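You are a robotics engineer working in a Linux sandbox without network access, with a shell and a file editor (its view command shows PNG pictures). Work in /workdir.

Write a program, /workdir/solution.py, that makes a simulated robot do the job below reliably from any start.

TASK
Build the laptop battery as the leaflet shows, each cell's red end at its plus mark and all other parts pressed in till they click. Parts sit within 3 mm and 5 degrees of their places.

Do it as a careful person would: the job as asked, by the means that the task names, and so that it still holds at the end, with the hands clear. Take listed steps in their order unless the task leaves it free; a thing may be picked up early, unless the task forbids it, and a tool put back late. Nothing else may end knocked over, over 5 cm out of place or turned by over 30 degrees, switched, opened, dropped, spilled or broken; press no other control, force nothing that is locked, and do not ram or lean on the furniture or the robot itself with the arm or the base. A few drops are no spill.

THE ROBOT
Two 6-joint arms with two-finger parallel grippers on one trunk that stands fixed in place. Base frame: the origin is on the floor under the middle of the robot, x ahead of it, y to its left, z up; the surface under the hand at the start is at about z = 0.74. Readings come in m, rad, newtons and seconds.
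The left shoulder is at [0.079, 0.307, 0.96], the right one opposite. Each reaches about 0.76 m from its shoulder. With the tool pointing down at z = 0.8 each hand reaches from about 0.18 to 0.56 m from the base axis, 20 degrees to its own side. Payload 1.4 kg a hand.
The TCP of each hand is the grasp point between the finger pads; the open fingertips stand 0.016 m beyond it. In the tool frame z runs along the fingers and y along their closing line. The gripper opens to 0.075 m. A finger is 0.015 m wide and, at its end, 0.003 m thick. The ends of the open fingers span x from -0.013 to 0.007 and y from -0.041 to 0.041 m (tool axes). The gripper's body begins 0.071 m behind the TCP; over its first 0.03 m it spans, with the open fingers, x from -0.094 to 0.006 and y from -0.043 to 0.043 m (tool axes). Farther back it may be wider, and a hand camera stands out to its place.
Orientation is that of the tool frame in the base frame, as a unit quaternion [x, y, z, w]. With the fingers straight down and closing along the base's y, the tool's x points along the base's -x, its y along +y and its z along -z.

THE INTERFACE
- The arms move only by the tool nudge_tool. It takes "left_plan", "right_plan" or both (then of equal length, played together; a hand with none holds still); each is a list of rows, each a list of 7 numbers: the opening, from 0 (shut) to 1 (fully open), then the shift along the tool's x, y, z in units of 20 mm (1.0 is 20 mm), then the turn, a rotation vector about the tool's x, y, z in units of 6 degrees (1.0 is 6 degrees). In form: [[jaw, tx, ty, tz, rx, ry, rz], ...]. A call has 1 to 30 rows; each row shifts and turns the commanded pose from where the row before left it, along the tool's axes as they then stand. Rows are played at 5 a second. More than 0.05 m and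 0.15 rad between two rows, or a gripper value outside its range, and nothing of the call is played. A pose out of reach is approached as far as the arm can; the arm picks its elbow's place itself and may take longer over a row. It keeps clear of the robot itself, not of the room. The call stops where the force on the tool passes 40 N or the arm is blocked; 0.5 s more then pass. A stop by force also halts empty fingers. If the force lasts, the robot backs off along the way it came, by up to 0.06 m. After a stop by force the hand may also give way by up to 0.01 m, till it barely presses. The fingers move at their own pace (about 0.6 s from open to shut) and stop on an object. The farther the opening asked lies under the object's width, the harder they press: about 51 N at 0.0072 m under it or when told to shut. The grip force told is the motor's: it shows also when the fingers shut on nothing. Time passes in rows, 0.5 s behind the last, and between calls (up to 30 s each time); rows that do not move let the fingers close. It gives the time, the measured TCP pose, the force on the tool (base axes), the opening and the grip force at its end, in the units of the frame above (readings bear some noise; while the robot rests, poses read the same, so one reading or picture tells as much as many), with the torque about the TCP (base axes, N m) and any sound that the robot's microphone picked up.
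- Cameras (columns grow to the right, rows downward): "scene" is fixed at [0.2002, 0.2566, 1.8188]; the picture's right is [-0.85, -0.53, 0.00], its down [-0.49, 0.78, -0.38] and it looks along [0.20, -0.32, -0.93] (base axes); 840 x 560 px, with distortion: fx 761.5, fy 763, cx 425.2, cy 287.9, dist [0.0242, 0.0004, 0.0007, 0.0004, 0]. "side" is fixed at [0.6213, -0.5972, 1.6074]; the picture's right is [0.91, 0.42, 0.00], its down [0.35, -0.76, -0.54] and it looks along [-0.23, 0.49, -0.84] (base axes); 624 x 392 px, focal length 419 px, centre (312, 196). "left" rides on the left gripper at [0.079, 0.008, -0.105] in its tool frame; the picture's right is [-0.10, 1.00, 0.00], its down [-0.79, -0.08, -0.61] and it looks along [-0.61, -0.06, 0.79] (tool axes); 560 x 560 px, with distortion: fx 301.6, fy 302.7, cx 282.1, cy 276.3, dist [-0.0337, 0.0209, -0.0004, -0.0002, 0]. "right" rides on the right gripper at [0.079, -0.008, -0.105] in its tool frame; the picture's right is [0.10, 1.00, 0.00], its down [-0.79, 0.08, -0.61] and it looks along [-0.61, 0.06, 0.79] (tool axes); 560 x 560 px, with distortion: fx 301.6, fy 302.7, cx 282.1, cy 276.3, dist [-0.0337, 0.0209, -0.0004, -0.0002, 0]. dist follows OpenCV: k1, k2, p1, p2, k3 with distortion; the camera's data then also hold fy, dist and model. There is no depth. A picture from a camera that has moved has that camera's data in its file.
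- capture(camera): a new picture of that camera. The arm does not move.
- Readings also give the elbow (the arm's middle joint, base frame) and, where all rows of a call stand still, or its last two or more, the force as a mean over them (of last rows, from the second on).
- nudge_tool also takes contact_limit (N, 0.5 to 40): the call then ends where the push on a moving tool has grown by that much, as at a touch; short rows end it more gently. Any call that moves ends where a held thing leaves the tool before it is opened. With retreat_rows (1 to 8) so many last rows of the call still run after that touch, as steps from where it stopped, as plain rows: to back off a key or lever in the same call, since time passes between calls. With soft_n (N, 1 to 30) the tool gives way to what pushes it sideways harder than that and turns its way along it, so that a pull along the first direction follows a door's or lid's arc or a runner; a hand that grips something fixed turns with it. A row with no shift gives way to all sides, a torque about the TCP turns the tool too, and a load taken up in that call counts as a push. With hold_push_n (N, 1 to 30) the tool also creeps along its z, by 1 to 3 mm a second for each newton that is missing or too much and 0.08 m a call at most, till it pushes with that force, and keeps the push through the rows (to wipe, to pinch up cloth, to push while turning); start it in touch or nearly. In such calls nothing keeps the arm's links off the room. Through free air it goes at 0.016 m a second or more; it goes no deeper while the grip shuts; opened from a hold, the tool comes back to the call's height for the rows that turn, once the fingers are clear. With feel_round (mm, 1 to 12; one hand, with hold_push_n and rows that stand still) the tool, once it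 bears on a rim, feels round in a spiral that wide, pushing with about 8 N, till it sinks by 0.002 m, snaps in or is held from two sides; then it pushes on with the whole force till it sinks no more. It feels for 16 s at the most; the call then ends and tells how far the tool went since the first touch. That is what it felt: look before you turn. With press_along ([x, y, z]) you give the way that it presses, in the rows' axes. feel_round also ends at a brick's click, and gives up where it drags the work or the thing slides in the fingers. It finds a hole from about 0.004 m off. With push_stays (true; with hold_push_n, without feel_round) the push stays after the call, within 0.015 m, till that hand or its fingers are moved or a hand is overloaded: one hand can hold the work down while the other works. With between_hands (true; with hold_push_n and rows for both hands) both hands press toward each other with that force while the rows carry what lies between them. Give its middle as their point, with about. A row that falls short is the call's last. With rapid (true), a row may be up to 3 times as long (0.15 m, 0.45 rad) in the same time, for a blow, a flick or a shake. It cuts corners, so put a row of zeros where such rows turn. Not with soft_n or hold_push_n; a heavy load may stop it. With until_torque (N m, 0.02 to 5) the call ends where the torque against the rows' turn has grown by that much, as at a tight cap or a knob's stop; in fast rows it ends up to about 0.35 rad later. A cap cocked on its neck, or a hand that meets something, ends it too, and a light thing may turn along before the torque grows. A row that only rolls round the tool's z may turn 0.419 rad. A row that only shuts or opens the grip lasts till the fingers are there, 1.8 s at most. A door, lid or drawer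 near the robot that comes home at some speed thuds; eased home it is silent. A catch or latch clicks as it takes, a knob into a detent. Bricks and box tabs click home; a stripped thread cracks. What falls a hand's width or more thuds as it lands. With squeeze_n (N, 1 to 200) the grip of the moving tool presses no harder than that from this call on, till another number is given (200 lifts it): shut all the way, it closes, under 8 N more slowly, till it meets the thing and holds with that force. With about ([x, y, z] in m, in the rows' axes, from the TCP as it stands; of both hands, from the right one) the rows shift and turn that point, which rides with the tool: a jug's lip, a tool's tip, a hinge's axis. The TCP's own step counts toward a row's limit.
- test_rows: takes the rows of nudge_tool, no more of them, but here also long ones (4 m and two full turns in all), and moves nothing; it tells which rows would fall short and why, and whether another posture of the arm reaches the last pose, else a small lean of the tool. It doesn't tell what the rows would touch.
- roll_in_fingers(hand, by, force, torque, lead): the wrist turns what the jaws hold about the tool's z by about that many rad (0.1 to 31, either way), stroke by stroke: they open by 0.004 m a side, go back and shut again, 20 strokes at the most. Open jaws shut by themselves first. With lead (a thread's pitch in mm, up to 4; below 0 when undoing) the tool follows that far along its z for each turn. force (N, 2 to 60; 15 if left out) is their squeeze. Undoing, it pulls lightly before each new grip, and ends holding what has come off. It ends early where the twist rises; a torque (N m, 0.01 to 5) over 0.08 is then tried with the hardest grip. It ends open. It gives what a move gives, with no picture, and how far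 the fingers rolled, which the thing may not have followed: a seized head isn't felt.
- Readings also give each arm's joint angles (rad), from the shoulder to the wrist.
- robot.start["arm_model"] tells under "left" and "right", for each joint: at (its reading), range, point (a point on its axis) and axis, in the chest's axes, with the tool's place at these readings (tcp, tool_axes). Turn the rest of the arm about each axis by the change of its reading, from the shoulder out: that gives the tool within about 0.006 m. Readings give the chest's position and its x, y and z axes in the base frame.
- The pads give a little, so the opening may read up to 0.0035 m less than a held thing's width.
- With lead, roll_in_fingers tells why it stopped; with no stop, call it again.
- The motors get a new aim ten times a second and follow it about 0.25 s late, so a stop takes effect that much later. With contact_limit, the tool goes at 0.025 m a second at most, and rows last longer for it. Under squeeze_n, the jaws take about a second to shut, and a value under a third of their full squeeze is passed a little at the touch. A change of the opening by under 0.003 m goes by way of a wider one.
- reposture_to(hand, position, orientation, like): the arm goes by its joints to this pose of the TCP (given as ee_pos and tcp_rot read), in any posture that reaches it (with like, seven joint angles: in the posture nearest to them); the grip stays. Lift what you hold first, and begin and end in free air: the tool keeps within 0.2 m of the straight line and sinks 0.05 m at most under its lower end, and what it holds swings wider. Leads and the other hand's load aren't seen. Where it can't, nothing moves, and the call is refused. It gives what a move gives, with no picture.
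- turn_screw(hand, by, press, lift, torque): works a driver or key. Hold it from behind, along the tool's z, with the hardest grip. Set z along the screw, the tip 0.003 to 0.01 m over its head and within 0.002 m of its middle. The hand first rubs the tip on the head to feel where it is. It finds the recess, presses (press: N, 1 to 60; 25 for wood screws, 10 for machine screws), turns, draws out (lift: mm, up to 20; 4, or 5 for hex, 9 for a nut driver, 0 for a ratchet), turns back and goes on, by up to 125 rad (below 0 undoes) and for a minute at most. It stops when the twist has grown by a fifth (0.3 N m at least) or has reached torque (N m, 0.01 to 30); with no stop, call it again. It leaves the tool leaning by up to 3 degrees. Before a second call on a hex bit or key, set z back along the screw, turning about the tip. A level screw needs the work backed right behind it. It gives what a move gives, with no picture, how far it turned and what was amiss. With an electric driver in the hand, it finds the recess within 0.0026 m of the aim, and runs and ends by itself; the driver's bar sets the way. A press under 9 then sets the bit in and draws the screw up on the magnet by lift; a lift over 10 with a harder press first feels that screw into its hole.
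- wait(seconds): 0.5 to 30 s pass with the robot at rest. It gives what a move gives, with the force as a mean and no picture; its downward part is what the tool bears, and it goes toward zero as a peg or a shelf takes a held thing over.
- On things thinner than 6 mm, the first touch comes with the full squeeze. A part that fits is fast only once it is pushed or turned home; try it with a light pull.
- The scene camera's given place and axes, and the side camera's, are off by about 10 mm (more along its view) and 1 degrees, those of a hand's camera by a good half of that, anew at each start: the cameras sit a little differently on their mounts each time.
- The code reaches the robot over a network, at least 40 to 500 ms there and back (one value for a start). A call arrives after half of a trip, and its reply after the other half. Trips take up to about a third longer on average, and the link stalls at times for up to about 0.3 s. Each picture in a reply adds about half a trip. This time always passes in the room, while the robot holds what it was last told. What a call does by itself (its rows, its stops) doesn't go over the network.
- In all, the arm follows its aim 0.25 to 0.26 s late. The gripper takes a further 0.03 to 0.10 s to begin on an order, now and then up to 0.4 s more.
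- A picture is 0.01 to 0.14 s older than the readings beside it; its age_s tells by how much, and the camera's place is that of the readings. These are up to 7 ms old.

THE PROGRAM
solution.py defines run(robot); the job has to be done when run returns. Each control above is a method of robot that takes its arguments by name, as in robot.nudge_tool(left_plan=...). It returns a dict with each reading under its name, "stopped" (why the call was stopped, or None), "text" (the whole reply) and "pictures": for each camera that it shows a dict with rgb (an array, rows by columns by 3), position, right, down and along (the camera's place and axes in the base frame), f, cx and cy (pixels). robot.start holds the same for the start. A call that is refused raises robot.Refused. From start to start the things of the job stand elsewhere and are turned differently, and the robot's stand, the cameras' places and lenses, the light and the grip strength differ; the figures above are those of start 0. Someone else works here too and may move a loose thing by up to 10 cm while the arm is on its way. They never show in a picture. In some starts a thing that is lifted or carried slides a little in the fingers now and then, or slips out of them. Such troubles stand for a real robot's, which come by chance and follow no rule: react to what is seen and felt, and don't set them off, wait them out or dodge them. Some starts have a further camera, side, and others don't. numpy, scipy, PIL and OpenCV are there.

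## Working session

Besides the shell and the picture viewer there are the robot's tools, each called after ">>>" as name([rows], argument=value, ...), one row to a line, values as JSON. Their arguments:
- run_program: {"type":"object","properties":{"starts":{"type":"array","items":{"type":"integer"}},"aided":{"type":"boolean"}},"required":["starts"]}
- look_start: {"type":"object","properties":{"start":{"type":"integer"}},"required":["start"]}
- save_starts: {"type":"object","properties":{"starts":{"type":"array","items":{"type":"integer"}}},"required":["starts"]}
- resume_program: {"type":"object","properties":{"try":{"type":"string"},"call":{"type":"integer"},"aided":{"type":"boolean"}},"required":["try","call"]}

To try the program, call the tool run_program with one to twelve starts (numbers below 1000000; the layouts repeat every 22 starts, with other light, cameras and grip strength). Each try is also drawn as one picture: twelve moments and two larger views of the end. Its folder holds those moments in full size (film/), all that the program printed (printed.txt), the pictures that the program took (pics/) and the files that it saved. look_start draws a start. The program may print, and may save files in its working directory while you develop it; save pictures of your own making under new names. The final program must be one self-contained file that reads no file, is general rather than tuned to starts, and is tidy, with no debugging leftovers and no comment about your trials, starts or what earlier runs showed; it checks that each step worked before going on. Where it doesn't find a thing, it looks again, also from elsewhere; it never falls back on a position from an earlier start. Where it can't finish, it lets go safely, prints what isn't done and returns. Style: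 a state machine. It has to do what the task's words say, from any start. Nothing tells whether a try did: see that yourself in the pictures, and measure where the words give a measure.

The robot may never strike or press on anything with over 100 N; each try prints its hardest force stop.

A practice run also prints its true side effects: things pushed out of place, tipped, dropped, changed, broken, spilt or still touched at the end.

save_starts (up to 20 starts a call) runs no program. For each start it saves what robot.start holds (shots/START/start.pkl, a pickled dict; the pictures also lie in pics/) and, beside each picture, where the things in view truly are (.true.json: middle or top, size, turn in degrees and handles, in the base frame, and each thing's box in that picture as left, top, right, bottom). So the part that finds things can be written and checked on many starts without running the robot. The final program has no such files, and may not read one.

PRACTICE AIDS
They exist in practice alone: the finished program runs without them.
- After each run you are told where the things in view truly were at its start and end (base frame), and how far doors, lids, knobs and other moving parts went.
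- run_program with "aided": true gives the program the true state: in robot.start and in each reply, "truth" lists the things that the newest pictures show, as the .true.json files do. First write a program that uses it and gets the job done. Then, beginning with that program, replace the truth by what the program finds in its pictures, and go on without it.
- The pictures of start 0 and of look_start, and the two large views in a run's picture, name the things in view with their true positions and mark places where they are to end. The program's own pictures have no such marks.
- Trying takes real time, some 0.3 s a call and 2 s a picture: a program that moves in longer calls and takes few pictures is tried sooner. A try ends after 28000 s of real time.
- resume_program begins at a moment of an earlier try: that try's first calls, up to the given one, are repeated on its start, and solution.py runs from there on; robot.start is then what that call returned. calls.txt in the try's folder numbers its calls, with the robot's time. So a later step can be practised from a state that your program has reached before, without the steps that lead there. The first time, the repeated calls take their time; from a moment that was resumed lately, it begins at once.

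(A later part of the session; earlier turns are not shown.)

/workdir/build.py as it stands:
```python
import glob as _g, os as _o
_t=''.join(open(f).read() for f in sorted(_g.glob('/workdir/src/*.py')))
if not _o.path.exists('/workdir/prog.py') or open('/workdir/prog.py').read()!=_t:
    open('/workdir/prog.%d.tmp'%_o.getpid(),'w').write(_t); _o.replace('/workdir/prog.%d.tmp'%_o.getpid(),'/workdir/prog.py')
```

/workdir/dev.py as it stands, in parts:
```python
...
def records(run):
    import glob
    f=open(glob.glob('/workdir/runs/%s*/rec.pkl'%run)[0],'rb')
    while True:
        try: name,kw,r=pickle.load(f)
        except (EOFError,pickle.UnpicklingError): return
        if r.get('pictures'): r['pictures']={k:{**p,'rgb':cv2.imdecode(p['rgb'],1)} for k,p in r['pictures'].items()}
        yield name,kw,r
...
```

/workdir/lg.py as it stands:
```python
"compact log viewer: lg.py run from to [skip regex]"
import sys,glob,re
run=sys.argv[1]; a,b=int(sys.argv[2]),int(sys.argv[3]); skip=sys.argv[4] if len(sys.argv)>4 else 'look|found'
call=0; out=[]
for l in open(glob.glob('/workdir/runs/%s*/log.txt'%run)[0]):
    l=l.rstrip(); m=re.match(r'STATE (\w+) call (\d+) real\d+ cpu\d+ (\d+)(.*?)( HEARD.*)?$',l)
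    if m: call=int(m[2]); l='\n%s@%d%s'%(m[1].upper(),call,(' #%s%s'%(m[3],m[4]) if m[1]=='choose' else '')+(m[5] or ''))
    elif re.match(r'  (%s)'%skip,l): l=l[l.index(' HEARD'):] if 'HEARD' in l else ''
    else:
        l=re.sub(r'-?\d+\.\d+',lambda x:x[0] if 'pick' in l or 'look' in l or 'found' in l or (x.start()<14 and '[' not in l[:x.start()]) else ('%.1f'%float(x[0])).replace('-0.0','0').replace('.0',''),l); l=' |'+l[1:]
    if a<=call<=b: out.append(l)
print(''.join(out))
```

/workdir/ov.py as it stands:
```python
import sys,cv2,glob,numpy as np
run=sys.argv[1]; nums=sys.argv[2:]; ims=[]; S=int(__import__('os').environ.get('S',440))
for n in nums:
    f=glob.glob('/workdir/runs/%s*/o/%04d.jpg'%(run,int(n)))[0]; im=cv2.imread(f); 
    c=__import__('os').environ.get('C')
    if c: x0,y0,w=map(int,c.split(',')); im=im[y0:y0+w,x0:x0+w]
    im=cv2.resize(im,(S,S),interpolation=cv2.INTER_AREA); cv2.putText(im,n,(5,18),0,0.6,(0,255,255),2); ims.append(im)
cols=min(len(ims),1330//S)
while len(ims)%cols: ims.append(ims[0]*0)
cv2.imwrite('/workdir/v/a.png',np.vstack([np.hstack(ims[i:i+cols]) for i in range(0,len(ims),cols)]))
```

```bash
cd /workdir && export OMP_NUM_THREADS=1 && python ev.py 045_start68 045_start71 045_start73 045_start77 045_start66 045_start79 2>&1 | cut -c1-1500
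```

```text
045_start68 | 0:plate@0 h2.3/1.0 | 2:plate@152 h2.1/1.0 | 3:plate@187 h1.7/1.0 | 4:board@221 r3 | 6:gauge@295 h2.4/0.8 r2 | 7:senso@338 h-1.7/0.8 | 8:cell@375 stg30 SET_D@388 | 9:cell@422 h-4.7/0.3 SET_D@438 moved h-3.0/0.6 SET_D@462 h-3.3/0.6 SET_D@483 h-2.4/0.6 SET_D@504 h-2.5/0.7 SET_D@529 h-2.8/0.6 SET_D@550 h-2.1/0.7 SET_D@571 h-2.5/0.6 SET_D@592 h-3.0/0.6 SET_D@614 h-3.1/0.6 SET_D@635 h-3.2/0.6 SET_D@656 h-2.3/0.6 SET_D@677 h-2.8/0.6 SET_D@701 h-2.4/0.6 SET_D@724 h-2.4/0.6 SET_D@745 h-2.9/0.6 SET_D@767 h-2.9/0.6 SET_D@789 h-2.4/0.6 SET_D@813 h-3.3/0.6 SET_D@838 h-2.7/0.6 SET_D@860 h-3.0/0.7 SET_D@882 h-2.7/0.6 SET_D@904 h-2.9/0.6 SET_D@925 h-2.9/0.6 SET_D@949 h-2.6/0.6 SET_D@972 h-3.3/0.6 SET_D@996 h-2.5/0.6 SET_D@1018 h-3.4/0.6 SET_D@1042 h-3.1/0.7 SET_D@1067 h-2.8/0.6 SET_D@1089 h-2.4/0.6 SET_D@1112 h-2.7/0.6 SET_D@1135 h-3.1/0.6 SET_D@1158 h-3.1/0.7 SET_D@1182 h-2.5/0.6 SET_D@1204 h-2.2/0.6 SET_D@1227 h-3.7/0.6 SET_D@1252 h-3.5/0.6 SET_D@1276 h-3.3/0.6 SET_D@1300 ABAND@1309
045_start71 | 0:plate@0 r7 | 3:plate@198 stg54 h6.6/0.7 SET_D@213 | 4:board@257 stg30 SET_D@271 | 5:block@315 h1.3/0.3 | 6:gauge@355 stg50 h2.6/0.7 SET_D@369 r2 | 7:senso@418 r | 8:cell@444 stg30 SET_D@457 | 9:cell@495 POP | 10:cell@524 MEND@524 a t a t stg30 SET_D@558 POP | 11:cell@596 MEND@596 a t t | 12:cell@644 stg41 SET_D@662 h-0.2/0.3 | 13:cell@700 stg45 SET_D@718 | 14:lid@756 cost79 h2.0/0.1 h-0.1/0.2 h0.2/0.2 Jolt('stopped in row 2 (right hand): the held thing lef RECOV@781 SEARC@781 SEARC@835 SEARC@884 SEARC@900 SEARC@948 SEARC@996 SEARC@1046 stg44 SEARC@1061 SEARC@1112 stg83 SEARC@1128 ABAND@1182
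045_start73 | 1:plate@116 r | 2:plate@153 r | 3:plate@180 stg132 EMPTY SEARC@193 SEARC@198 stg103 SEARC@232 SEARC@270 stg141 SEARC@309 SEARC@362 EMPTY SEARC@385 SEARC@447 moved EMPTY SEARC@472 stg101 SEARC@514 EMPTY SEARC@540 SEARC@606 stg34 moved moved stg34 moved moved stg34 moved EMPTY SEARC@638 SEARC@657 ABAND@684
045_start77 | 0:plate@0 r | 2:plate@159 r | 3:plate@192 stg63 SET_D@208 r3 ins r7 | 4:board@271 ins ins ins | 6:gauge@364 r | 7:senso@401 r2 | 10:cell@491 stg30 SET_D@521 | 13:cell@616 POP t | 14:lid@657 MEND@657 a a stg63 SET_D@691 h-1.9/0.9 p | 15:tab@745 r4 ins r9 TAKE_@822 EMPTY SEARC@835 h1.7/1.0 ins r6 ins r9 ins r10 ins r10 ins SET_D@967 ins r6 ins r9 ins r9 ins r10 ins SET_D@1059 ins r8 ins r11 ins r12 ins r10 ins SET_D@1157 ins r8 ins r10 ins r10 ins r10 ins SET_D@1253 ins r7 ins r10 ins r10 ins r9 ins SET_D@1346 ins r8 ins r12 ins r9 ins r9 ins SET_D@1439 ins r6 ins r13 ins r10 ins r10 ins SET_D@1537 ins r6 ins r11 ins r9 ins r11 ins SET_D@1633 ins r7 ins r12 ins r12 ins r10 ins SET_D@1731 ins r7 ins r8 ins r11 ins r11 ins SET_D@1825 ins r8 ins r10 ins r10 ins r10 ins SET_D@1918 ins r8 ins r9 ins r10 ins r11 ins SET_D@2011 ins r7 ins r10 ins r11 ins r10 ins SET_D@2107 ins r8 ins r13 ins r13 ins r10 ins SET_D@2209 ins r8 ins r10 ins r13 ins r12 ins SET_D@2310 ins r5 ins r10 ins r12 ins r11 ins SET_D@2407 ins r6 ins r10 ins r10 ins r10 ins SET_D@2501 ins r8 ins r12 ins r10 ins r10 ins SET_D@2598 ins r7 ins r10 ins r11 ins r9 ins SET_D@2692 ins r7 ins r10 ins r10 ins r10 ins SET_D@2787 ins r7 ins r9 ins r11 ins r12 ins SET_D@2883 ins r7 ins r12 ins r10 ins r10 ins SET_D@2979 ins r7 ins r9 ins r12 ins r9 ins SET_D@3073 ins r6 ins r9 ins r12 ins r11 ins SET_D@3168 ins r6 ins r10 ins r11 ins r10 ins SET_D@3263 ins r6 ins r11 ins r10 ins r12 ins SET_D@3359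 ins r7 ins r11 i
045_start66 | 4:board@211 r2 | 5:block@249 h-0.5/0.2 h-0.1/0.2 r6 | 6:gauge@291 r3 ins r6 | 7:senso@347 stg31 SET_D@361 | 8:cell@407 POP | 9:cell@435 MEND@435 a t POP t | 10:cell@481 MEND@481 a t | 12:cell@541 h0.8/0.3 | 13:cell@567 stg58 h-3.0/0.9 SET_D@583 | 16:tab@700 stg73 SEARC@704 stg46 h7.0/0.6 SET_D@723 | 18:pad@802 SEARC@804 stg122 SEARC@838 SEARC@880 stg75 SEARC@896 SEARC@945 SEARC@989 stg106 SEARC@1059 SEARC@1118 SEARC@1157 SEARC@1179 SEARC@1184 SEARC@1203 SEARC@1219 SEARC@1259 stg48 SEARC@1278 SEARC@1283 SEARC@1308
045_start79 | 0:plate@0 r | 1:plate@116 r8 ins | 2:plate@167 stg39 SET_D@181 | 3:plate@227 stg125 EMPTY SEARC@242 stg228 SET_D@263 stg62 SET_D@287 POP | 4:board@337 stg38 SET_D@352 | 5:block@398 r3 | 6:gauge@438 stg33 SET_D@454 | 7:senso@503 stg72 moved Jolt('the fingers do not get round the part') RECOV@517 stg72 SET_D@532 r | 8:cell@579 h-3.8/0.5 SET_D@594 | 9:cell@633 moved h-2.7/0.5 SET_D@649 POP | 10:cell@685 MEND@685 a t POP a t a t t | 13:cell@797 h-1.9/0.6 | 14:lid@826 cost59 h-0.3/0.2 h-0.1/0.2 h-0.0/0.2 p POP p TAKE_@872 POP SET_D@885 MEND@895 a a a a ins p | 16:tab@1018 stg42 SET_D@1033 | 17:pad@1079 h0.0/0.0 SET_D@1092 | 18:pad@1134 stg32 SET_D@1147
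```

```bash
cd /workdir && export OMP_NUM_THREADS=1 && python lg.py 045_start68 375 530 "look|share" | cut -c1-330; python ov.py 045_start68 $(grep -B0 -A0 -n "hold" runs/045_start68/log.txt >/dev/null; ls runs/045_start68/o | sed 's/.jpg//' | awk '$1>=470 && $1<=484' | tr '\n' ' ')
```

```text
TICK_OFF@375
CHOOSE@375 #8 cell | pick left 30 STAGED [0.407 0.198 0.750] yaw 122 tilt 0 toolyaw -58 open 30.0 w 18.0 along 0
APPROACH@375 | locate 0.611 [-1.1 2.6 -0.4 0.1 -5.4 1.6]
GRIP@379 | locate 0.436 [0.4 0 1.4 0 -0.7 -0.2] | gripped 0.0167 [-0.3 -0.5 -0.3 0.1 -0.1 0.1]
LIFT@385 | lifted [-0.6 0.1 12] [-0.1 -1.3 -1.8] | hold 0.615 [0.9 -0.4 0 0 0 -0.3] [182, 183]
SET_DOWN@388 | hold 0.541 [0.1 0 0 0 0 0.1] [222, 223] | lowered [-0.1 -0.1 2 0 -0.1 0.1] F [-0.2 0.6 4.4] | opened
CHOOSE@397 #8 cell | pick right 0 direct [0.299 -0.035 0.749] yaw -176 tilt 0 toolyaw 4 open 30.0 w 18.0 along -0
APPROACH@397 | locate 0.757 [1.9 1.3 -1.8 0 -1.8 1.1]
GRIP@401 | locate 0.271 [0.2 -0.2 2 0 1.3 0] | gripped 0.0167 [-0.4 0.8 -0.5 -0.1 -0.1 0.1]
LIFT@408 | lifted [0.2 0.4 13.4] [-0.5 0.1 -0.9] | hold 0.685 [-0.2 -0.2 0 0 0 -0.2] [240, 240]
CARRY@411 | hold 0.667 [-0.1 0.1 0 0 0 0.1] [215, 215]
INSERT@415 | hold 0.639 [0 -0.1 0 0 0 0.1] [215, 216] | settled [-0.1 -0.2 22.3 -0.2 -0.1 -0.1] F [-2.5 -0.7 0.3]
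RELEASE@418 | opened
CHECK@421
CHECK_CELL@421 | inspect 0.409 [-2.1 -0.5 -2 0 0.5 0]
TICK_OFF@422
CHOOSE@422 #9 cell | pick right 32.6 direct [0.269 0.260 0.750] yaw -70 tilt 30 toolyaw -255 open 32.3 w 18.0 along 10
APPROACH@422 | locate 0.433 [-1.5 -1.5 2.1 0 -0.4 0.3]
GRIP@425 | locate 0.407 [1.6 0.1 1.3 0 -2.7 0.4] | gripped 0.0165 [1.6 2 -1.9 0 0.4 0]
LIFT@435 | lifted [-1 -1.8 13.3] [-0.1 -0.5 -2] | hold 0.317 [-4.7 0 0 0 0 0.2] [9, 22]
SET_DOWN@438 | hold 0.344 [0 0.1 0 0 0 0] [23, 23] | lowered [-3.2 2.5 2.5 0.5 0.7 0] F [-1.7 -1.6 4.6] | opened
CHOOSE@447 #9 cell | pick right 0 direct [0.318 0.010 0.749] yaw -85 tilt 0 toolyaw -265 open 30.0 w 18.0 along -0
APPROACH@447 | locate 0.675 [9.6 -5.5 -2.9 0 -1.7 0.4]
CHOOSE@450 #9 cell | pick right 0 direct [0.314 -0.001 0.749] yaw -85 tilt 0 toolyaw -265 open 30.0 w 18.0 along -0
APPROACH@450 | locate 0.619 [-1.5 0.3 -2.8 0 -1.7 0]
GRIP@452 | locate 0.536 [-0.6 -0.3 -1.6 0 -2.1 -0.1] | gripped 0.0167 [-1 -1.3 -0.1 0.1 -0.1 -0.1]
LIFT@459 | lifted [-0.1 0.1 12.5] [-0.6 0.5 -2.2] | hold 0.638 [-3 -0.1 0 0 0 0] [10, 209]
SET_DOWN@462 | hold 0.648 [0 0 0 0 0 0] [208, 208] | lowered [-0.4 0 0.1 0 -0.1 0] F [-0.7 0.2 6.2] | opened
CHOOSE@471 #9 cell | pick right 0 direct [0.316 0.007 0.749] yaw -85 tilt 0 toolyaw -265 open 30.0 w 18.0 along -0
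APPROACH@471 | locate 0.616 [1.4 -1.6 -2.5 0 -1.9 -0.1]
GRIP@474 | locate 0.547 [-0.9 0.1 -1.6 0 -2.2 0] | gripped 0.0167 [-1.5 -0.6 -1.2 0.1 -0.2 -0.1]
LIFT@480 | lifted [0 0.4 12.5] [-0.1 -0.2 -0.7] | hold 0.642 [-3.3 -0.2 0 0 0 -0.1] [10, 207]
SET_DOWN@483 | hold 0.651 [0 0 0 0 0 0] [209, 209] | lowered [0.9 0 0.2 -0.1 -0.2 -0.1] F [0.6 0.6 5] | opened
CHOOSE@492 #9 cell | pick right 0 direct [0.316 0.005 0.749] yaw -85 tilt 0 toolyaw -265 open 30.0 w 18.0 along -0
APPROACH@492 | locate 0.616 [1.1 -1.9 -2.5 0 -1.7 0]
GRIP@495 | locate 0.545 [-0.8 0.1 -1.4 0 -2.2 0] | gripped 0.0167 [-0.9 -0.9 -0.4 0.1 -0.1 0]
LIFT@501 | lifted [-0.1 0.3 12.1] [-0.7 0.4 -1.1] | hold 0.642 [-2.4 -0.1 0 0 0 -0.1] [54, 209]
SET_DOWN@504 | hold 0.632 [0 0 0 0 0 0] [207, 207] | lowered [-0.2 -0.2 0.1 -0.1 -0.1 0.1] F [-0.4 -0.4 4.3] | opened
CHOOSE@513 #9 cell | pick right 0 direct [0.316 0.006 0.749] yaw -85 tilt 0 toolyaw -265 open 30.0 w 18.0 along -0
APPROACH@513 | locate 0.635 [1.1 -1.6 -2.5 0 -1.9 0]
GRIP@516 | locate 0.531 [-0.6 0.2 -1.5 0 -2.2 -0.1] | gripped 0.0167 [-1.2 0.3 0 0.2 -0.2 -0.1]
LIFT@526 | lifted [1.3 2.1 14.5] [0.2 0.1 -1.8] | hold 0.66 [-2.5 -0.1 0 0 0 -0.1] [32, 216]
SET_DOWN@529 | hold 0.66 [0 0 0 0 0 0] [214, 214] | lowered [-0.6 0.5 0.8 0.1 0 -0.1] F [0.3 1.2 5.3] | opened
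```

```bash
cd /workdir && export OMP_NUM_THREADS=1 && python lg.py 045_start77 700 880 "look|share" | cut -c1-1300; ls runs/045_start77/o | sed 's/.jpg//' | awk '$1>=745 && $1<=870' | tr '\n' ' '
```

```text
CHOOSE@700 #14 lid | pick right 12.4 direct [0.366 0.001 0.747] yaw -87 tilt 18 toolyaw -267 open 67.6 w 55.6 along -0
APPROACH@700 | locate 0.555 [0.1 -0.9 1.7 -0.4 -0.1 -0.1]
GRIP@704 | locate 0.559 [3.2 0.4 2.8 -0.7 -0.7 0] | gripped 0.0552 [-1.6 -1.4 -0.1 0.5 -0.1 -0.2]
LIFT@714 | lifted [0.1 0.3 14] [0.2 -0.2 -1.7] | hold 0.907 [-1.9 0.1 1.6 -0.2 0.1 0.1] [193, 194]
CARRY@717 | hold 0.857 [0 0 0.1 -0.2 0 0] [189, 188]
INSERT@721 | hold 0.902 [-0.1 0 0 0.2 0.1 0] [201, 201] | settled [0.3 0.8 13.1 -0.1 0 -0.2] F [1.1 0.6 -0.4]
RELEASE@727 | opened
CHECK@730
CHECK_LID@730 | inspect 0.536 [-0.2 -0.2 0.9 0.3 -0.1 -0.2] | pinched 0.056 | inspect 0.534 [-0.5 -1.1 0.7 0.4 -0.1 -0.2]
PRESS@737 | tap 6 [-0.8 -0.7 -0.7] | tap 11 [-1.4 -0.8 -1.9] | tap 16 [-2.3 -1.4 -3.7] | tapped HEARD snap
TICK_OFF@745
CHOOSE@745 #15 locking tab | pick right 0.8 direct [0.361 -0.129 0.748] yaw 62 tilt 0 toolyaw 62 open 42.0 w 30.0 along -0
APPROACH@745 | locate 0.751 [0.9 -2.7 -0.3 0 -2.7 10.4]
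GRIP@747 | locate 0.623 [0.8 0.1 -1.3 0 -3.6 0.1] | gripped 0.0288 [-1.3 -0.2 -0.7 0.1 -0.2 0.3]
LIFT@754 | lifted [-0.7 -0.2 15.1] [0.6 0.4 -1.1] | hold 0.938 [1.1 -0.1 0 0 0 0] [293, 292]
CARRY@757 | hold 0.708 [0.2 0.1 0 0 0 -0.1] [220, 152]
INSERT@761 | hold 0.61 [-1.4 0.2 0 0 0 -0.1] [217, 251] | settled [0 0.1 5.4 0 0 0] F [-0.9 0.5 0.4] | lowered [0 0.6 3.1 0.2 0 -0.1] F [0 0 1.1] | rub [-0.7 0 0] [0.5 -0.3 2.5 0 0 -0.1] F [1.1 -0.6 4.4] | rub [-1.1 0 0] [0.8 -2.3 2.2 -0.2 0 -0.1] F [1.6 0.4 3.2] | rub [0 0.7 0] [-0.7 -0.9 2.7 -0.1 0 0] F [-2.6 -0.7 2.4] | rub [0 1.1 0] [-4 -0.2 2.6 -0.1 0 0] F [-0.9 -0.7 0.7]
INSERT@770 | hold 0.696 [-0.5 -0.6 0 0 0 0] [277, 261] | settled [0.3 -0.1 6.3 0.1 0 -0.1] F [0.3 -0.3 0.2] | lowered [0.2 0.7 3.1 0.2 0 -0.2] F [0.1 0.1 2] | rub [-0.7 0 0] [0.6 -0.4 2.6 -0.1 0 -0.1] F [-0.4 -0.9 4.1] | rub [-1.1 0 0] [0.1 -3.4 2.4 -0.3 -0.1 0] F [0.9 -0.5 1.5] | rub [0 0.7 0] [-0.5 -2.8 2.5 -0.3 0 -0.1] F [-2.6 -0.3 1.6] | rub [0 1.1 0] [-3.2 -1.8 2.6 -0.3 0 0.3] F [-2.6 -1 1.8] | rub [0.7 0 0] [-2.4 -1.8 2.7 -0.1 -0.1 0.3] F [1.9 0.7 1.2] | rub [1.1 0 0] [-2.3 -1.4 2.5 -0.1 0.2 0.2] F [1.8 0.3 2.5] | rub [1.5 0.1 0] [-2.4 1.3 2 0.4 0.2 0.2] F [-3.1 0 1.2] | rub [1.9 0.1 0] [-2.2 3.7 1.9 0 0.1 0.1] F [-3 0.2 1.2] | rub [0.1 -1.5 0] [-1.2 0.7 1.1 0.1 0 -0.3] F [0.9 0.6 0.5] | lowered [-1.6 1 1.1 0.2 0.3 -0.2] F [-1.5 0.4 1.5]
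RELEASE@785 | opened
CHECK@788 | inspect 0.57 [-0.6 0.1 0.2 0.4 0.3 -0.6]
PRESS@789 | tap 6 [-1.1 -0.5 -1.7] | tap 11 [-1.7 -0.9 -2.2] | tap 16 [-2.1 -1 -2.8] | tapped | inspect 0.537 [-0.4 0.3 0.7 0 0.3 0] | tap 8 [-1.6 -0.8 -2.3] | tap 16 [-2.1 -0.9 -3.1] | tapped | inspect 0.6 [0.3 0.3 1.5 0.2 0.8 -0.2] | tap 8 [-2.2 -0.4 -1.9] | tap 16 [-2.7 -0.6 -3.3] | tapped | inspect 0.535 [-0.3 0.2 0.9 0 0.2 -0.4] | tap 12 [-2.7 -0.9 -3.5] | tap 24 [-4.2 -1.2 -6.9] | tapped | inspect 0.571 [1.9 0.5 -0.7 0.1 0.1 0.7]
JUDGE_WAY_UP@822
TAKE_BACK@822
CHOOSE@822 #15 locking tab | pick right 0.8 direct [0.517 -0.162 0.760] yaw -87 tilt 0 toolyaw -87 open 42.0 w 30.0 along 0
APPROACH@822 | locate 0.621 [-2.8 -0.7 0.9 -0.3 -3.3 0]
GRIP@825 | locate 0.641 [1.6 1.5 -2.8 -0.9 0 -0.4] | gripped 0 [1.1 0.2 -1.4 0 0.2 0.1]
LET_LIE@833
SEARCH@835 | found locking tab | found locking tab
SEARCH_TRAY@839 | stray 0.037 [7.3 127.4 -2.2 -43.8 19.9 44.3]
SEARCH_TABLE@848 | found locking tab | found locking tab | found locking tab | found locking tab | found locking tab [0.124 0.436 -0.475 1.000] [0.110 0.530 -0.516 0.000] [0.110 0.530 -0.516 0.000] | found locking tab | found locking tab [0.124 0.436 -0.475 1.000] [0.110 0.530 -0.516 0.000] [0.110 0.530 -0.516 0.000] | found locking tab | found locking tab [0.124 0.436 -0.475 1.000] [0.110 0.530 -0.516 0.000] [0.110 0.530 -0.516 0.000] | found locking tab | found locking tab [0.110 0.530 -0.516 0.000] [0.110 0.530 -0.516 0.000] | found locking tab | found locking tab | found locking tab | found locking tab | found locking tab | found locking tab | found locking tab | found locking tab | found locking tab | found locking tab | found locking tab | found locking tab | found locking tab | found locking tab [0.004 0.574 0.345 0.000] [0.004 0.574 0.345 0.000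] | found locking tab | found locking tab [0.039 0.574 0.345 0.000] [0.039 0.574 0.345 0.000] | found locking tab | found locking tab | found locking tab
0747 0749 0757 0761 0763 0772 0789 0798 0806 0814 0822 0825 0827 0848 
```

```bash
cd /workdir && export OMP_NUM_THREADS=1 && cat ov.py crop.py; S=400 python ov.py 045_start77 763 789 822 825 827 848; grep -n "hand\|heard" runs/045_start77/calls.txt | sed -n 1,3p; awk 'NR>=826 && NR<=836' runs/045_start77/calls.txt | cut -c1-200
```

```text
import sys,cv2,glob,numpy as np
run=sys.argv[1]; nums=sys.argv[2:]; ims=[]; S=int(__import__('os').environ.get('S',440))
for n in nums:
    f=glob.glob('/workdir/runs/%s*/o/%04d.jpg'%(run,int(n)))[0]; im=cv2.imread(f); 
    c=__import__('os').environ.get('C')
    if c: x0,y0,w=map(int,c.split(',')); im=im[y0:y0+w,x0:x0+w]
    im=cv2.resize(im,(S,S),interpolation=cv2.INTER_AREA); cv2.putText(im,n,(5,18),0,0.6,(0,255,255),2); ims.append(im)
cols=min(len(ims),1330//S)
while len(ims)%cols: ims.append(ims[0]*0)
cv2.imwrite('/workdir/v/a.png',np.vstack([np.hstack(ims[i:i+cols]) for i in range(0,len(ims),cols)]))
"crop.py run scale x0 y0 w h n..: raw pictures"
exec(open('dev.py').read())
run=sys.argv[1]; sc=float(sys.argv[2]); x0,y0,w,h=map(int,sys.argv[3:7]); ns=list(map(int,sys.argv[7:])); ims=[]
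for i,(n,kw,r) in enumerate(records(run)):
    if i>max(ns): break
    if n=='capture' and (i in ns or len(ns)==2 and ns[0]<i<ns[1]):
        im=cv2.resize(r['pictures'][kw['camera']]['rgb'][y0:y0+h,x0:x0+w],None,fx=sc,fy=sc,interpolation=cv2.INTER_CUBIC); cv2.putText(im,'%d'%i,(5,15),0,0.5,(255,255,0),2); ims.append(im)
print(len(ims)); sheet(ims[:12],1330//ims[0].shape[1])
826 1253.6 s nudge_tool
827 1253.7 s capture
828 1255.0 s nudge_tool
829 1256.9 s nudge_tool
830 1257.9 s nudge_tool
831 1258.9 s nudge_tool
832 1262.2 s nudge_tool
833 1263.2 s nudge_tool
834 1264.6 s nudge_tool
835 1266.7 s nudge_tool
836 1273.4 s nudge_tool
```

View /workdir/v/a.png

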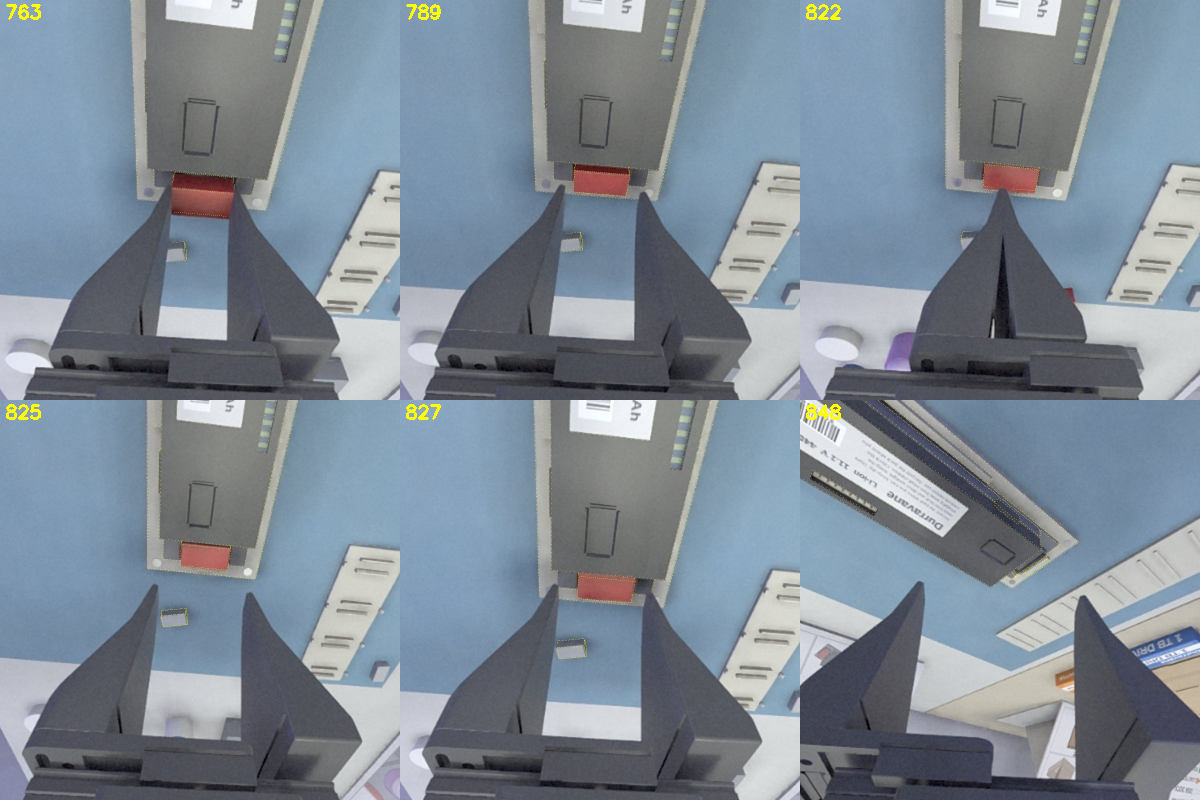

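```bash
cd /workdir && export OMP_NUM_THREADS=1 && cat t39.py | head -30; python crop.py 045_start77 0.75 0 0 560 560 836 849
```

```text
"t39.py run call0 pics...: offline table search from recorded pictures (calibration at the job pickle)"
exec(open('wrap.py').read())
run,n0=sys.argv[1],int(sys.argv[2]); pics=list(map(int,sys.argv[4:])); mode=sys.argv[3]
J=loadjob(sorted(glob.glob('runs/%s/j/%04d*'%(run,n0)))[0]); R={n:r for n,r in enumerate(records(run)) if n in pics}
class Rb:
    def capture(s,camera): return R[s.n][2]
rb=Rb(); views=[]
prog.say=lambda *w,**k: print(*w) if w[0]!='  look' else None
for n in pics:
    rb.n=n; J.arm=[a for a in J.arms if a.hand==R[n][1]['camera']][0]; J.arm.robot=rb; J.arm.opening=0.075; views.append(J.look())
kind=J.seats[0].kind; t=time.time()
if J.pick.part in J.loose and mode=='tray': J.loose.remove(J.pick.part)
if mode=='table':
    vs=[v.without([(p.kind.shape,p.pose) for p in J.loose if p.kind is kind]) for v in views]; found=J.spot_parts(kind,vs,1,kind.rests); T=found[0].pose if found else None
else:
    sure,T=find_stray(kind,views,J.tray.pose,J.bodies()); print(sure,mmdeg(inv(J.tray.pose)@T))
print(time.time()-t)
sheet([overlay(v,J.bodies()+([(kind.shape,T)] if T is not None else []),2)[200:900,100:1020] for v in views[:2]],2)
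6
```

View /workdir/v/a.png

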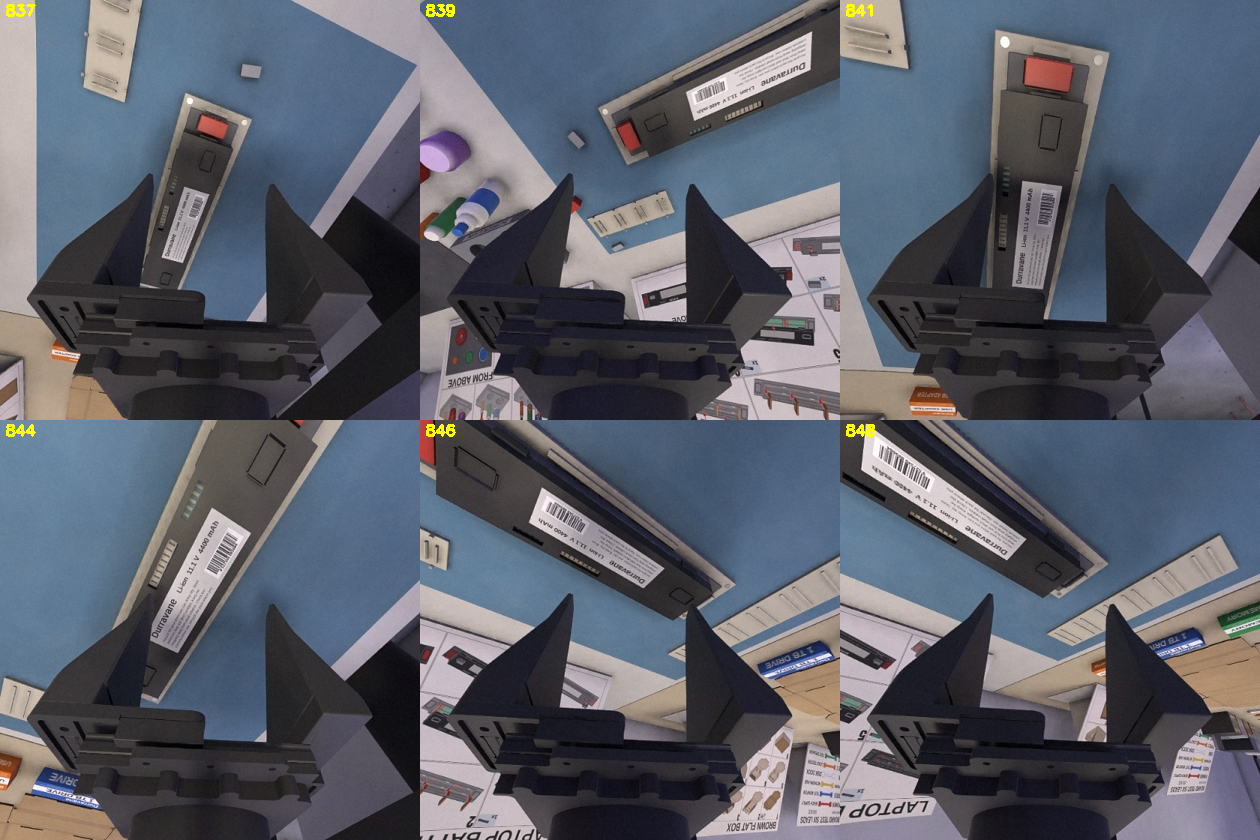

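```bash
cd /workdir && export OMP_NUM_THREADS=1 && C=270,260,280 S=330 python ov.py 045_start77 747 749 757 761 763 772 789 827; grep -n "tab" runs/045_start77/log.txt | grep "look" | head -12 | cut -c1-250;  grep -n "pic7[4-9][0-9]" runs/045_start77/log.txt | cut -c1-200 | head -12
```

```text
625:  look [-1.3 0.4 0.0] pic747 ([0.358, -0.136, 0.747], -50.0, 90)
629:  look [-1.3 0.4 -0.0] pic749 ([0.358, -0.136, 0.747], -50.0, 90)
635:  look [-1.7 0.3 0.1] pic757 ([0.358, -0.136, 0.78], 165.0, 90)
638:  look [-1.5 0.3 0.1] pic761 ([0.509, -0.177, 0.783], -69.0, 90)
641:  look [-1.3 0.3 0.1] pic763 ([0.508, -0.177, 0.768], -65.0, 90)
650:  look [-0.946 0.357 0.040] pic772 ([0.511, -0.176, 0.772], -140.0, 91)
667:  look [-0.480 -0.124 0.402] pic789 ([0.511, -0.176, 0.758], -90.0, 102)
674:  look [-0.493 -0.175 0.323] pic798 ([0.51, -0.176, 0.758], -90.0, 103)
```

View /workdir/v/a.png

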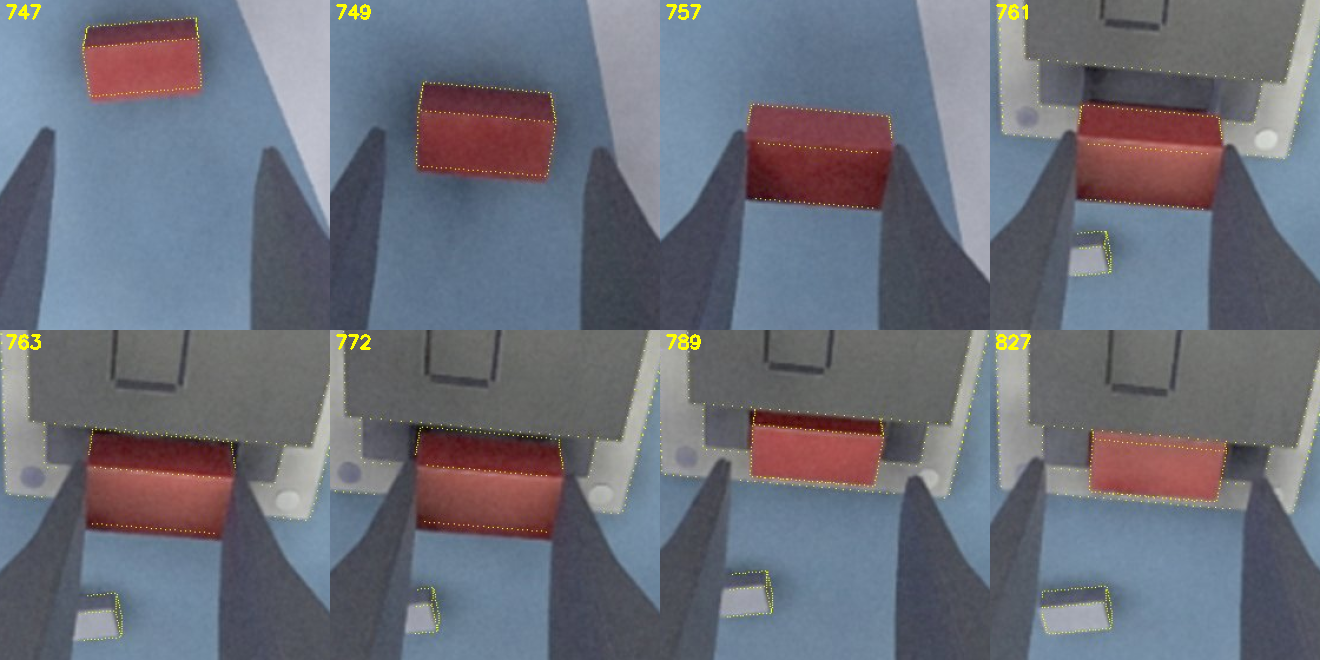

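```bash
cd /workdir && export OMP_NUM_THREADS=1 && cat > t54.py <<'E'
"t54.py run word x y [last]: when did a thing near x,y move"
exec(open('dev.py').read())
run,word=sys.argv[1:3]; c=np.array(list(map(float,sys.argv[3:5]))); last=None
for i,(n,kw,r) in enumerate(records(run)):
    if len(sys.argv)>5 and i>int(sys.argv[5]): break
    for t in (r or {}).get('truth',[]):
        if word in t['name'] and np.linalg.norm(np.array(t['centre'][:2])-c)<0.04:
            s=(t['centre'],t['yaw'],t['tilt'])
            if s!=last: print(i,n,s); 
            last=s; seen=i
E
python t54.py 045_start77 tab 0.356 -0.137 750; python lg.py 045_start77 650 700 "look|share" | cut -c1-400
```

```text
0 start ([0.356, -0.137, 0.748], -121.0, 0)
696 nudge_tool ([0.359, -0.133, 0.75], -119.0, 42)
697 nudge_tool ([0.358, -0.136, 0.747], -50.0, 90)

TICK_OFF@657
CHOOSE@657 #14 lid
MEND@657 | again contact plate 106 | tap 7 [-1.9 0.7 -1.6] HEARD snap | tapped | again contact plate 35.5 | tap 7 [-1.4 0.1 -2] HEARD snap | tapped
CHOOSE@676 #14 lid | pick right 62.9 STAGED [0.646 0.015 0.747] yaw -97 tilt 30 toolyaw -97 open 67.6 w 55.6 along 100
APPROACH@676 | locate 0.523 [0.5 0.8 1.7 0.6 -0.2 -0.1]
GRIP@681 | locate 0.529 [1 -0.1 1.2 0.8 -0.2 -0.1] | gripped 0.0556 [0.2 0.1 -0.7 -0.1 0.1 0]
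LIFT@688 | lifted [-0.7 0 12.5] [-0.5 -0.2 -1] | hold 0.884 [0.8 0.2 1 -2.8 -0.5 -0.2] [358, 357]
SET_DOWN@691 | hold 0.759 [0.1 -0.5 1.7 -1.5 0.9 0.3] [327, 327] | lowered [-2.7 1 2.7 0.6 0.8 0.1] F [-0.8 -0.4 4.5] | opened
CHOOSE@700 #14 lid | pick right 12.4 direct [0.366 0.001 0.747] yaw -87 tilt 18 toolyaw -267 open 67.6 w 55.6 along -0
APPROACH@700 | locate 0.555 [0.1 -0.9 1.7 -0.4 -0.1 -0.1]
```

```bash
cd /workdir && export OMP_NUM_THREADS=1 && python lg.py 045_start71 750 1190 "look|share" | sed 's/\(found lid | \)\+/nolid /g' | cut -c1-620; ls runs/045_start71/o | sed 's/.jpg//' | awk '$1>=756 && $1<=1190' | tr '\n' ' '; python t54.py 045_start71 lid 0.53 -0.05 | tail -12
```

```text
RELEASE@752 | opened
CHECK@755
CHECK_CELL@755 | inspect 0.572 [0 -0.2 -1.6 0 1.6 -0.1]
TICK_OFF@756
CHOOSE@756 #14 lid | pick right 79 direct [0.627 -0.014 0.747] yaw -91 tilt 30 toolyaw -101 open 66.9 w 55.6 along 50
APPROACH@756 | locate 0.648 [-0.8 -0.5 0.7 0.1 0.3 0.2]
GRIP@760 | locate 0.534 [-0.2 0.3 0.6 0.5 0.3 0] | gripped 0.0569 [4.5 1 -0.7 -0.8 1 -0.4]
LIFT@769 | lifted [-29.6 -10.8 12.2] [5.2 1.1 -0.8] | hold 0.122 [2 -1 -1.2 0.6 1.5 0.3] [26, 103]
CARRY@772 | hold 0.175 [-0.1 -0.1 -1.7 -0.3 1.3 0.7] [115, 122]
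INSERT@776 | hold 0.204 [0.2 0 -0.7 -0.7 0.8 0.8] [126, 133] | JOLT Jolt('stopped in row 2 (right hand): the held thing left the tool; the commanded pose is now the measured one')
RECOVER@781
SEARCH@781 | found lid [0.132 0.546 -0.043 1.000] [0.002 0.460 0.072 1.000] [0.000 0.573 -0.344 1.000] | found lid
SEARCH_TRAY@786 | stray 0.0924 [29.5 -0.3 14.1 16.1 20.2 81.4]
SEARCH_TABLE@794 | found lid [0.009 0.573 -0.185 1.000] [0.003 0.564 0.074 1.000] | nolid found lid [0.026 0.551 0.026 1.000] [0.002 0.446 -0.159 1.000] | nolid found lid [0.002 0.446 -0.159 1.000] [0.001 0.462 0.057 1.000] | nolid found lid [0.001 0.446 -0.159 1.000] [0.001 0.462 0.057 1.000] | nolid found lid [0.104 0.551 -0.054 1.000] [0.003 0.600 0.073 1.000] [0.001 0.449 -0.162 1.000] | nolid found lid [0.065 0.550 -0.050 1.000] [0.001 0.451 -0.159 1.000] [0.001 0.315 -0.014 1.000] | nolid found lid [0.049 0.550 -0.050 1.000] [0.001 0.449 -0.162 1.000] [0.000 0.323 0.003 1.000] | nolid found lid [0.004 0.484
CHOOSE@835 #14 lid | pick
SEARCH@835
SEARCH_TRAY@835 | stray 0.16 [32.7 -4.6 6.2 6 5.2 84.7]
SEARCH_TABLE@844 | found lid [0.003 0.444 -0.161 1.000] | nolid found lid [0.003 0.444 -0.161 1.000] | nolid found lid [0.003 0.444 -0.161 1.000] [0.001 0.566 0.076 1.000] [0.001 0.550 0.050 1.000] | nolid found lid [0.001 0.566 0.076 1.000] [0.001 0.450 -0.171 1.000] | nolid found lid [0.001 0.452 -0.159 1.000] [0.001 0.470 0.070 1.000] | nolid found lid [0.025 0.551 0.020 1.000] [0.005 0.504 -0.208 1.000] | nolid found lid [0.006 0.553 0.050 1.000] [0.006 0.514 -0.212 1.000] | nolid found lid [0.004 0.525 -0.406 1.000] [0.002 0.482 -0.530 1.000] [0.001 0.681 -0.424 1.000] | nolid found lid [0.002 0.674 -0.409 1
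CHOOSE@884 #14 lid | pick
SEARCH@884
SEARCH_TRAY@884 | stray 0.125 [31.8 -0.6 2.4 -12.4 -4.3 80.4]
SEARCH_TABLE@892 | found lid [0.113 0.547 -0.052 1.000] [0.010 0.444 -0.126 1.000] [0.002 0.589 -0.103 1.000] | nolid found lid [0.090 0.547 -0.053 1.000] [0.003 0.449 -0.159 1.000] [0.002 0.453 -0.086 1.000] | nolid found lid [0.191 0.553 -0.053 1.000] [0.004 0.601 -0.153 1.000] [0.004 0.587 -0.112 1.000]
CHOOSE@900 #14 lid | pick
SEARCH@900
SEARCH_TRAY@900 | stray 0.0349 [24.6 -3.7 33 18.6 3.8 89.6]
SEARCH_TABLE@908 | found lid [0.002 0.568 -0.190 1.000] | nolid found lid [0.002 0.568 -0.190 1.000] | nolid found lid [0.001 0.567 -0.343 1.000] | nolid found lid [0.000 0.322 0.006 1.000] [0.000 0.316 0.077 1.000] | nolid found lid [0.000 0.305 -0.077 1.000] [0.000 0.316 0.018 1.000] | nolid found lid [0.000 0.305 -0.077 1.000] [0.000 0.316 0.018 1.000] | nolid found lid [0.001 0.306 -0.180 1.000] [0.000 0.305 -0.077 1.000] [0.000 0.316 0.018 1.000] | nolid found lid [0.001 0.312 -0.050 1.000] [0.001 0.309 -0.171 1.000] | nolid found lid [0.007 0.524 -0.408 1.000] [0.003 0.483 -0.530 1.000] [0.002 0.683 -0.424 
CHOOSE@948 #14 lid | pick
SEARCH@948
SEARCH_TRAY@948 | stray 0.0708 [32.2 -5.6 12.2 4.5 4.1 84.7]
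SEARCH_TABLE@956 | found lid [0.001 0.431 -0.189 1.000] [0.000 0.478 -0.205 1.000] | nolid found lid [0.000 0.478 -0.205 1.000] | nolid found lid [0.002 0.558 -0.189 1.000] [0.001 0.456 0.101 1.000] [0.000 0.478 -0.205 1.000] | nolid found lid [0.002 0.307 -0.017 1.000] [0.002 0.346 0.028 1.000] [0.000 0.309 0.073 1.000] | nolid found lid [0.002 0.307 -0.017 1.000] [0.002 0.307 0.080 1.000] [0.002 0.346 0.028 1.000] | nolid found lid [0.002 0.307 -0.017 1.000] [0.002 0.307 0.080 1.000] [0.002 0.346 0.028 1.000] | nolid found lid [0.002 0.307 -0.017 1.000] [0.002 0.307 0.080 1.000] [0.002 0.346 0.028 1.000] | noli
CHOOSE@996 #14 lid | pick
SEARCH@996
SEARCH_TRAY@996 | stray 0.0741 [30.9 -5.2 17.2 6.8 8.2 83.4]
SEARCH_TABLE@1006 | found lid [0.006 0.577 -0.189 1.000] | nolid found lid [0.006 0.577 -0.189 1.000] [0.002 0.728 -0.136 1.000] | nolid found lid [0.000 0.323 0.004 1.000] | nolid found lid [0.000 0.305 -0.082 1.000] [0.000 0.321 0.017 1.000] | nolid found lid [0.000 0.305 -0.082 1.000] [0.000 0.321 0.017 1.000] | nolid found lid [0.001 0.305 -0.181 1.000] [0.000 0.305 -0.082 1.000] [0.000 0.321 0.017 1.000] | nolid found lid [0.001 0.306 -0.180 1.000] [0.001 0.343 -0.084 1.000] [0.001 0.312 -0.049 1.000] | nolid found lid [0.002 0.497 -0.536 1.000] [0.002 0.524 -0.426 1.000] | nolid found lid [0.002 0.497 -0.53
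CHOOSE@1046 #14 lid | pick
SEARCH@1046
SEARCH_TRAY@1046 | stray 0.0717 [29.9 -6.8 17.3 6.6 11.2 82.3]
CHOOSE@1056 #14 lid | pick right 43.7 STAGED [0.531 -0.054 0.767] yaw 81 tilt 30 toolyaw 81 open 67.6 w 55.6 along -0
APPROACH@1056 | locate 0.151 [3.9 1.3 -3.7 7.2 -2.7 2]
GRIP@1058 | locate 0.103 [3 0 -4.9 -1 1.3 -0.2]
SEARCH@1061 | found lid [0.001 0.455 -0.086 1.000] | found lid
SEARCH_TRAY@1065 | stray 0.0323 [25.8 -4 15.9 -2.3 -4.5 90]
SEARCH_TABLE@1075 | nolid found lid [0.001 0.314 -0.048 1.000] [0.001 0.308 -0.172 1.000] | nolid found lid [0.000 0.306 -0.078 1.000] [0.000 0.307 0.012 1.000] [0.000 0.323 0.005 1.000] | nolid found lid [0.001 0.308 -0.178 1.000] [0.000 0.306 -0.078 1.000] [0.000 0.307 0.012 1.000] | nolid found lid [0.001 0.308 -0.178 1.000] [0.000 0.306 -0.078 1.000] [0.000 0.307 0.012 1.000] | nolid found lid [0.002 0.524 -0.424 1.000] [0.001 0.319 0.087 1.000] [0.000 0.314 0.004 1.000] | nolid found lid [0.002 0.584 -0.178 1.000] [0.001 0.532 -0.199 1.000] | nolid found lid [0.001 0.532 -0.199 1.000] [0.000 0.457 0.111 1.00
CHOOSE@1112 #14 lid | pick
SEARCH@1112
SEARCH_TRAY@1112 | stray 0.0837 [27.9 -4.3 9.9 3.5 3.3 84.3]
CHOOSE@1121 #14 lid | pick right 83.3 STAGED [0.529 -0.051 0.759] yaw 83 tilt 36 toolyaw 83 open 67.6 w 55.6 along 50
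APPROACH@1121 | locate 0.169 [0.5 -0.9 -1.1 -1.4 -0.2 -0.1]
GRIP@1125 | locate 0 [2.2 0.7 0.9 0.8 0.2 0.1]
SEARCH@1128 | nolid found lid
SEARCH_TRAY@1134 | stray 0.0305 [25.4 -8.3 16.1 -2.2 -3.8 89.7]
SEARCH_TABLE@1142 | found lid [0.000 0.480 -0.206 1.000] | nolid found lid [0.001 0.733 -0.110 1.000] [0.000 0.480 -0.206 1.000] | nolid found lid [0.001 0.434 -0.191 1.000] [0.000 0.480 -0.206 1.000] | nolid found lid [0.004 0.569 -0.175 1.000] [0.001 0.311 -0.095 1.000] [0.001 0.517 -0.211 1.000] | nolid found lid [0.003 0.347 0.039 1.000] [0.001 0.309 -0.015 1.000] [0.001 0.309 0.085 1.000] | nolid found lid [0.003 0.347 0.039 1.000] [0.001 0.309 -0.015 1.000] [0.001 0.309 0.085 1.000] | nolid found lid [0.003 0.347 0.039 1.000] [0.001 0.309 -0.015 1.000] [0.001 0.309 0.085 1.000] | nolid found lid [0.005 0.65
CHOOSE@1182 #14 lid
ABANDON@1182
0756 0760 0762 0772 0776 0778 0794 0844 0892 0908 0956 1006 1056 1058 1060 1075 1121 1125 1127 1142 774 nudge_tool ([0.506, -0.051, 0.828], -83.0, 9)
775 nudge_tool ([0.505, -0.051, 0.793], -83.0, 9)
777 nudge_tool ([0.508, -0.051, 0.783], -84.0, 10)
779 nudge_tool ([0.506, -0.049, 0.781], -85.0, 8)
780 nudge_tool ([0.543, -0.056, 0.761], -96.0, 26)
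```

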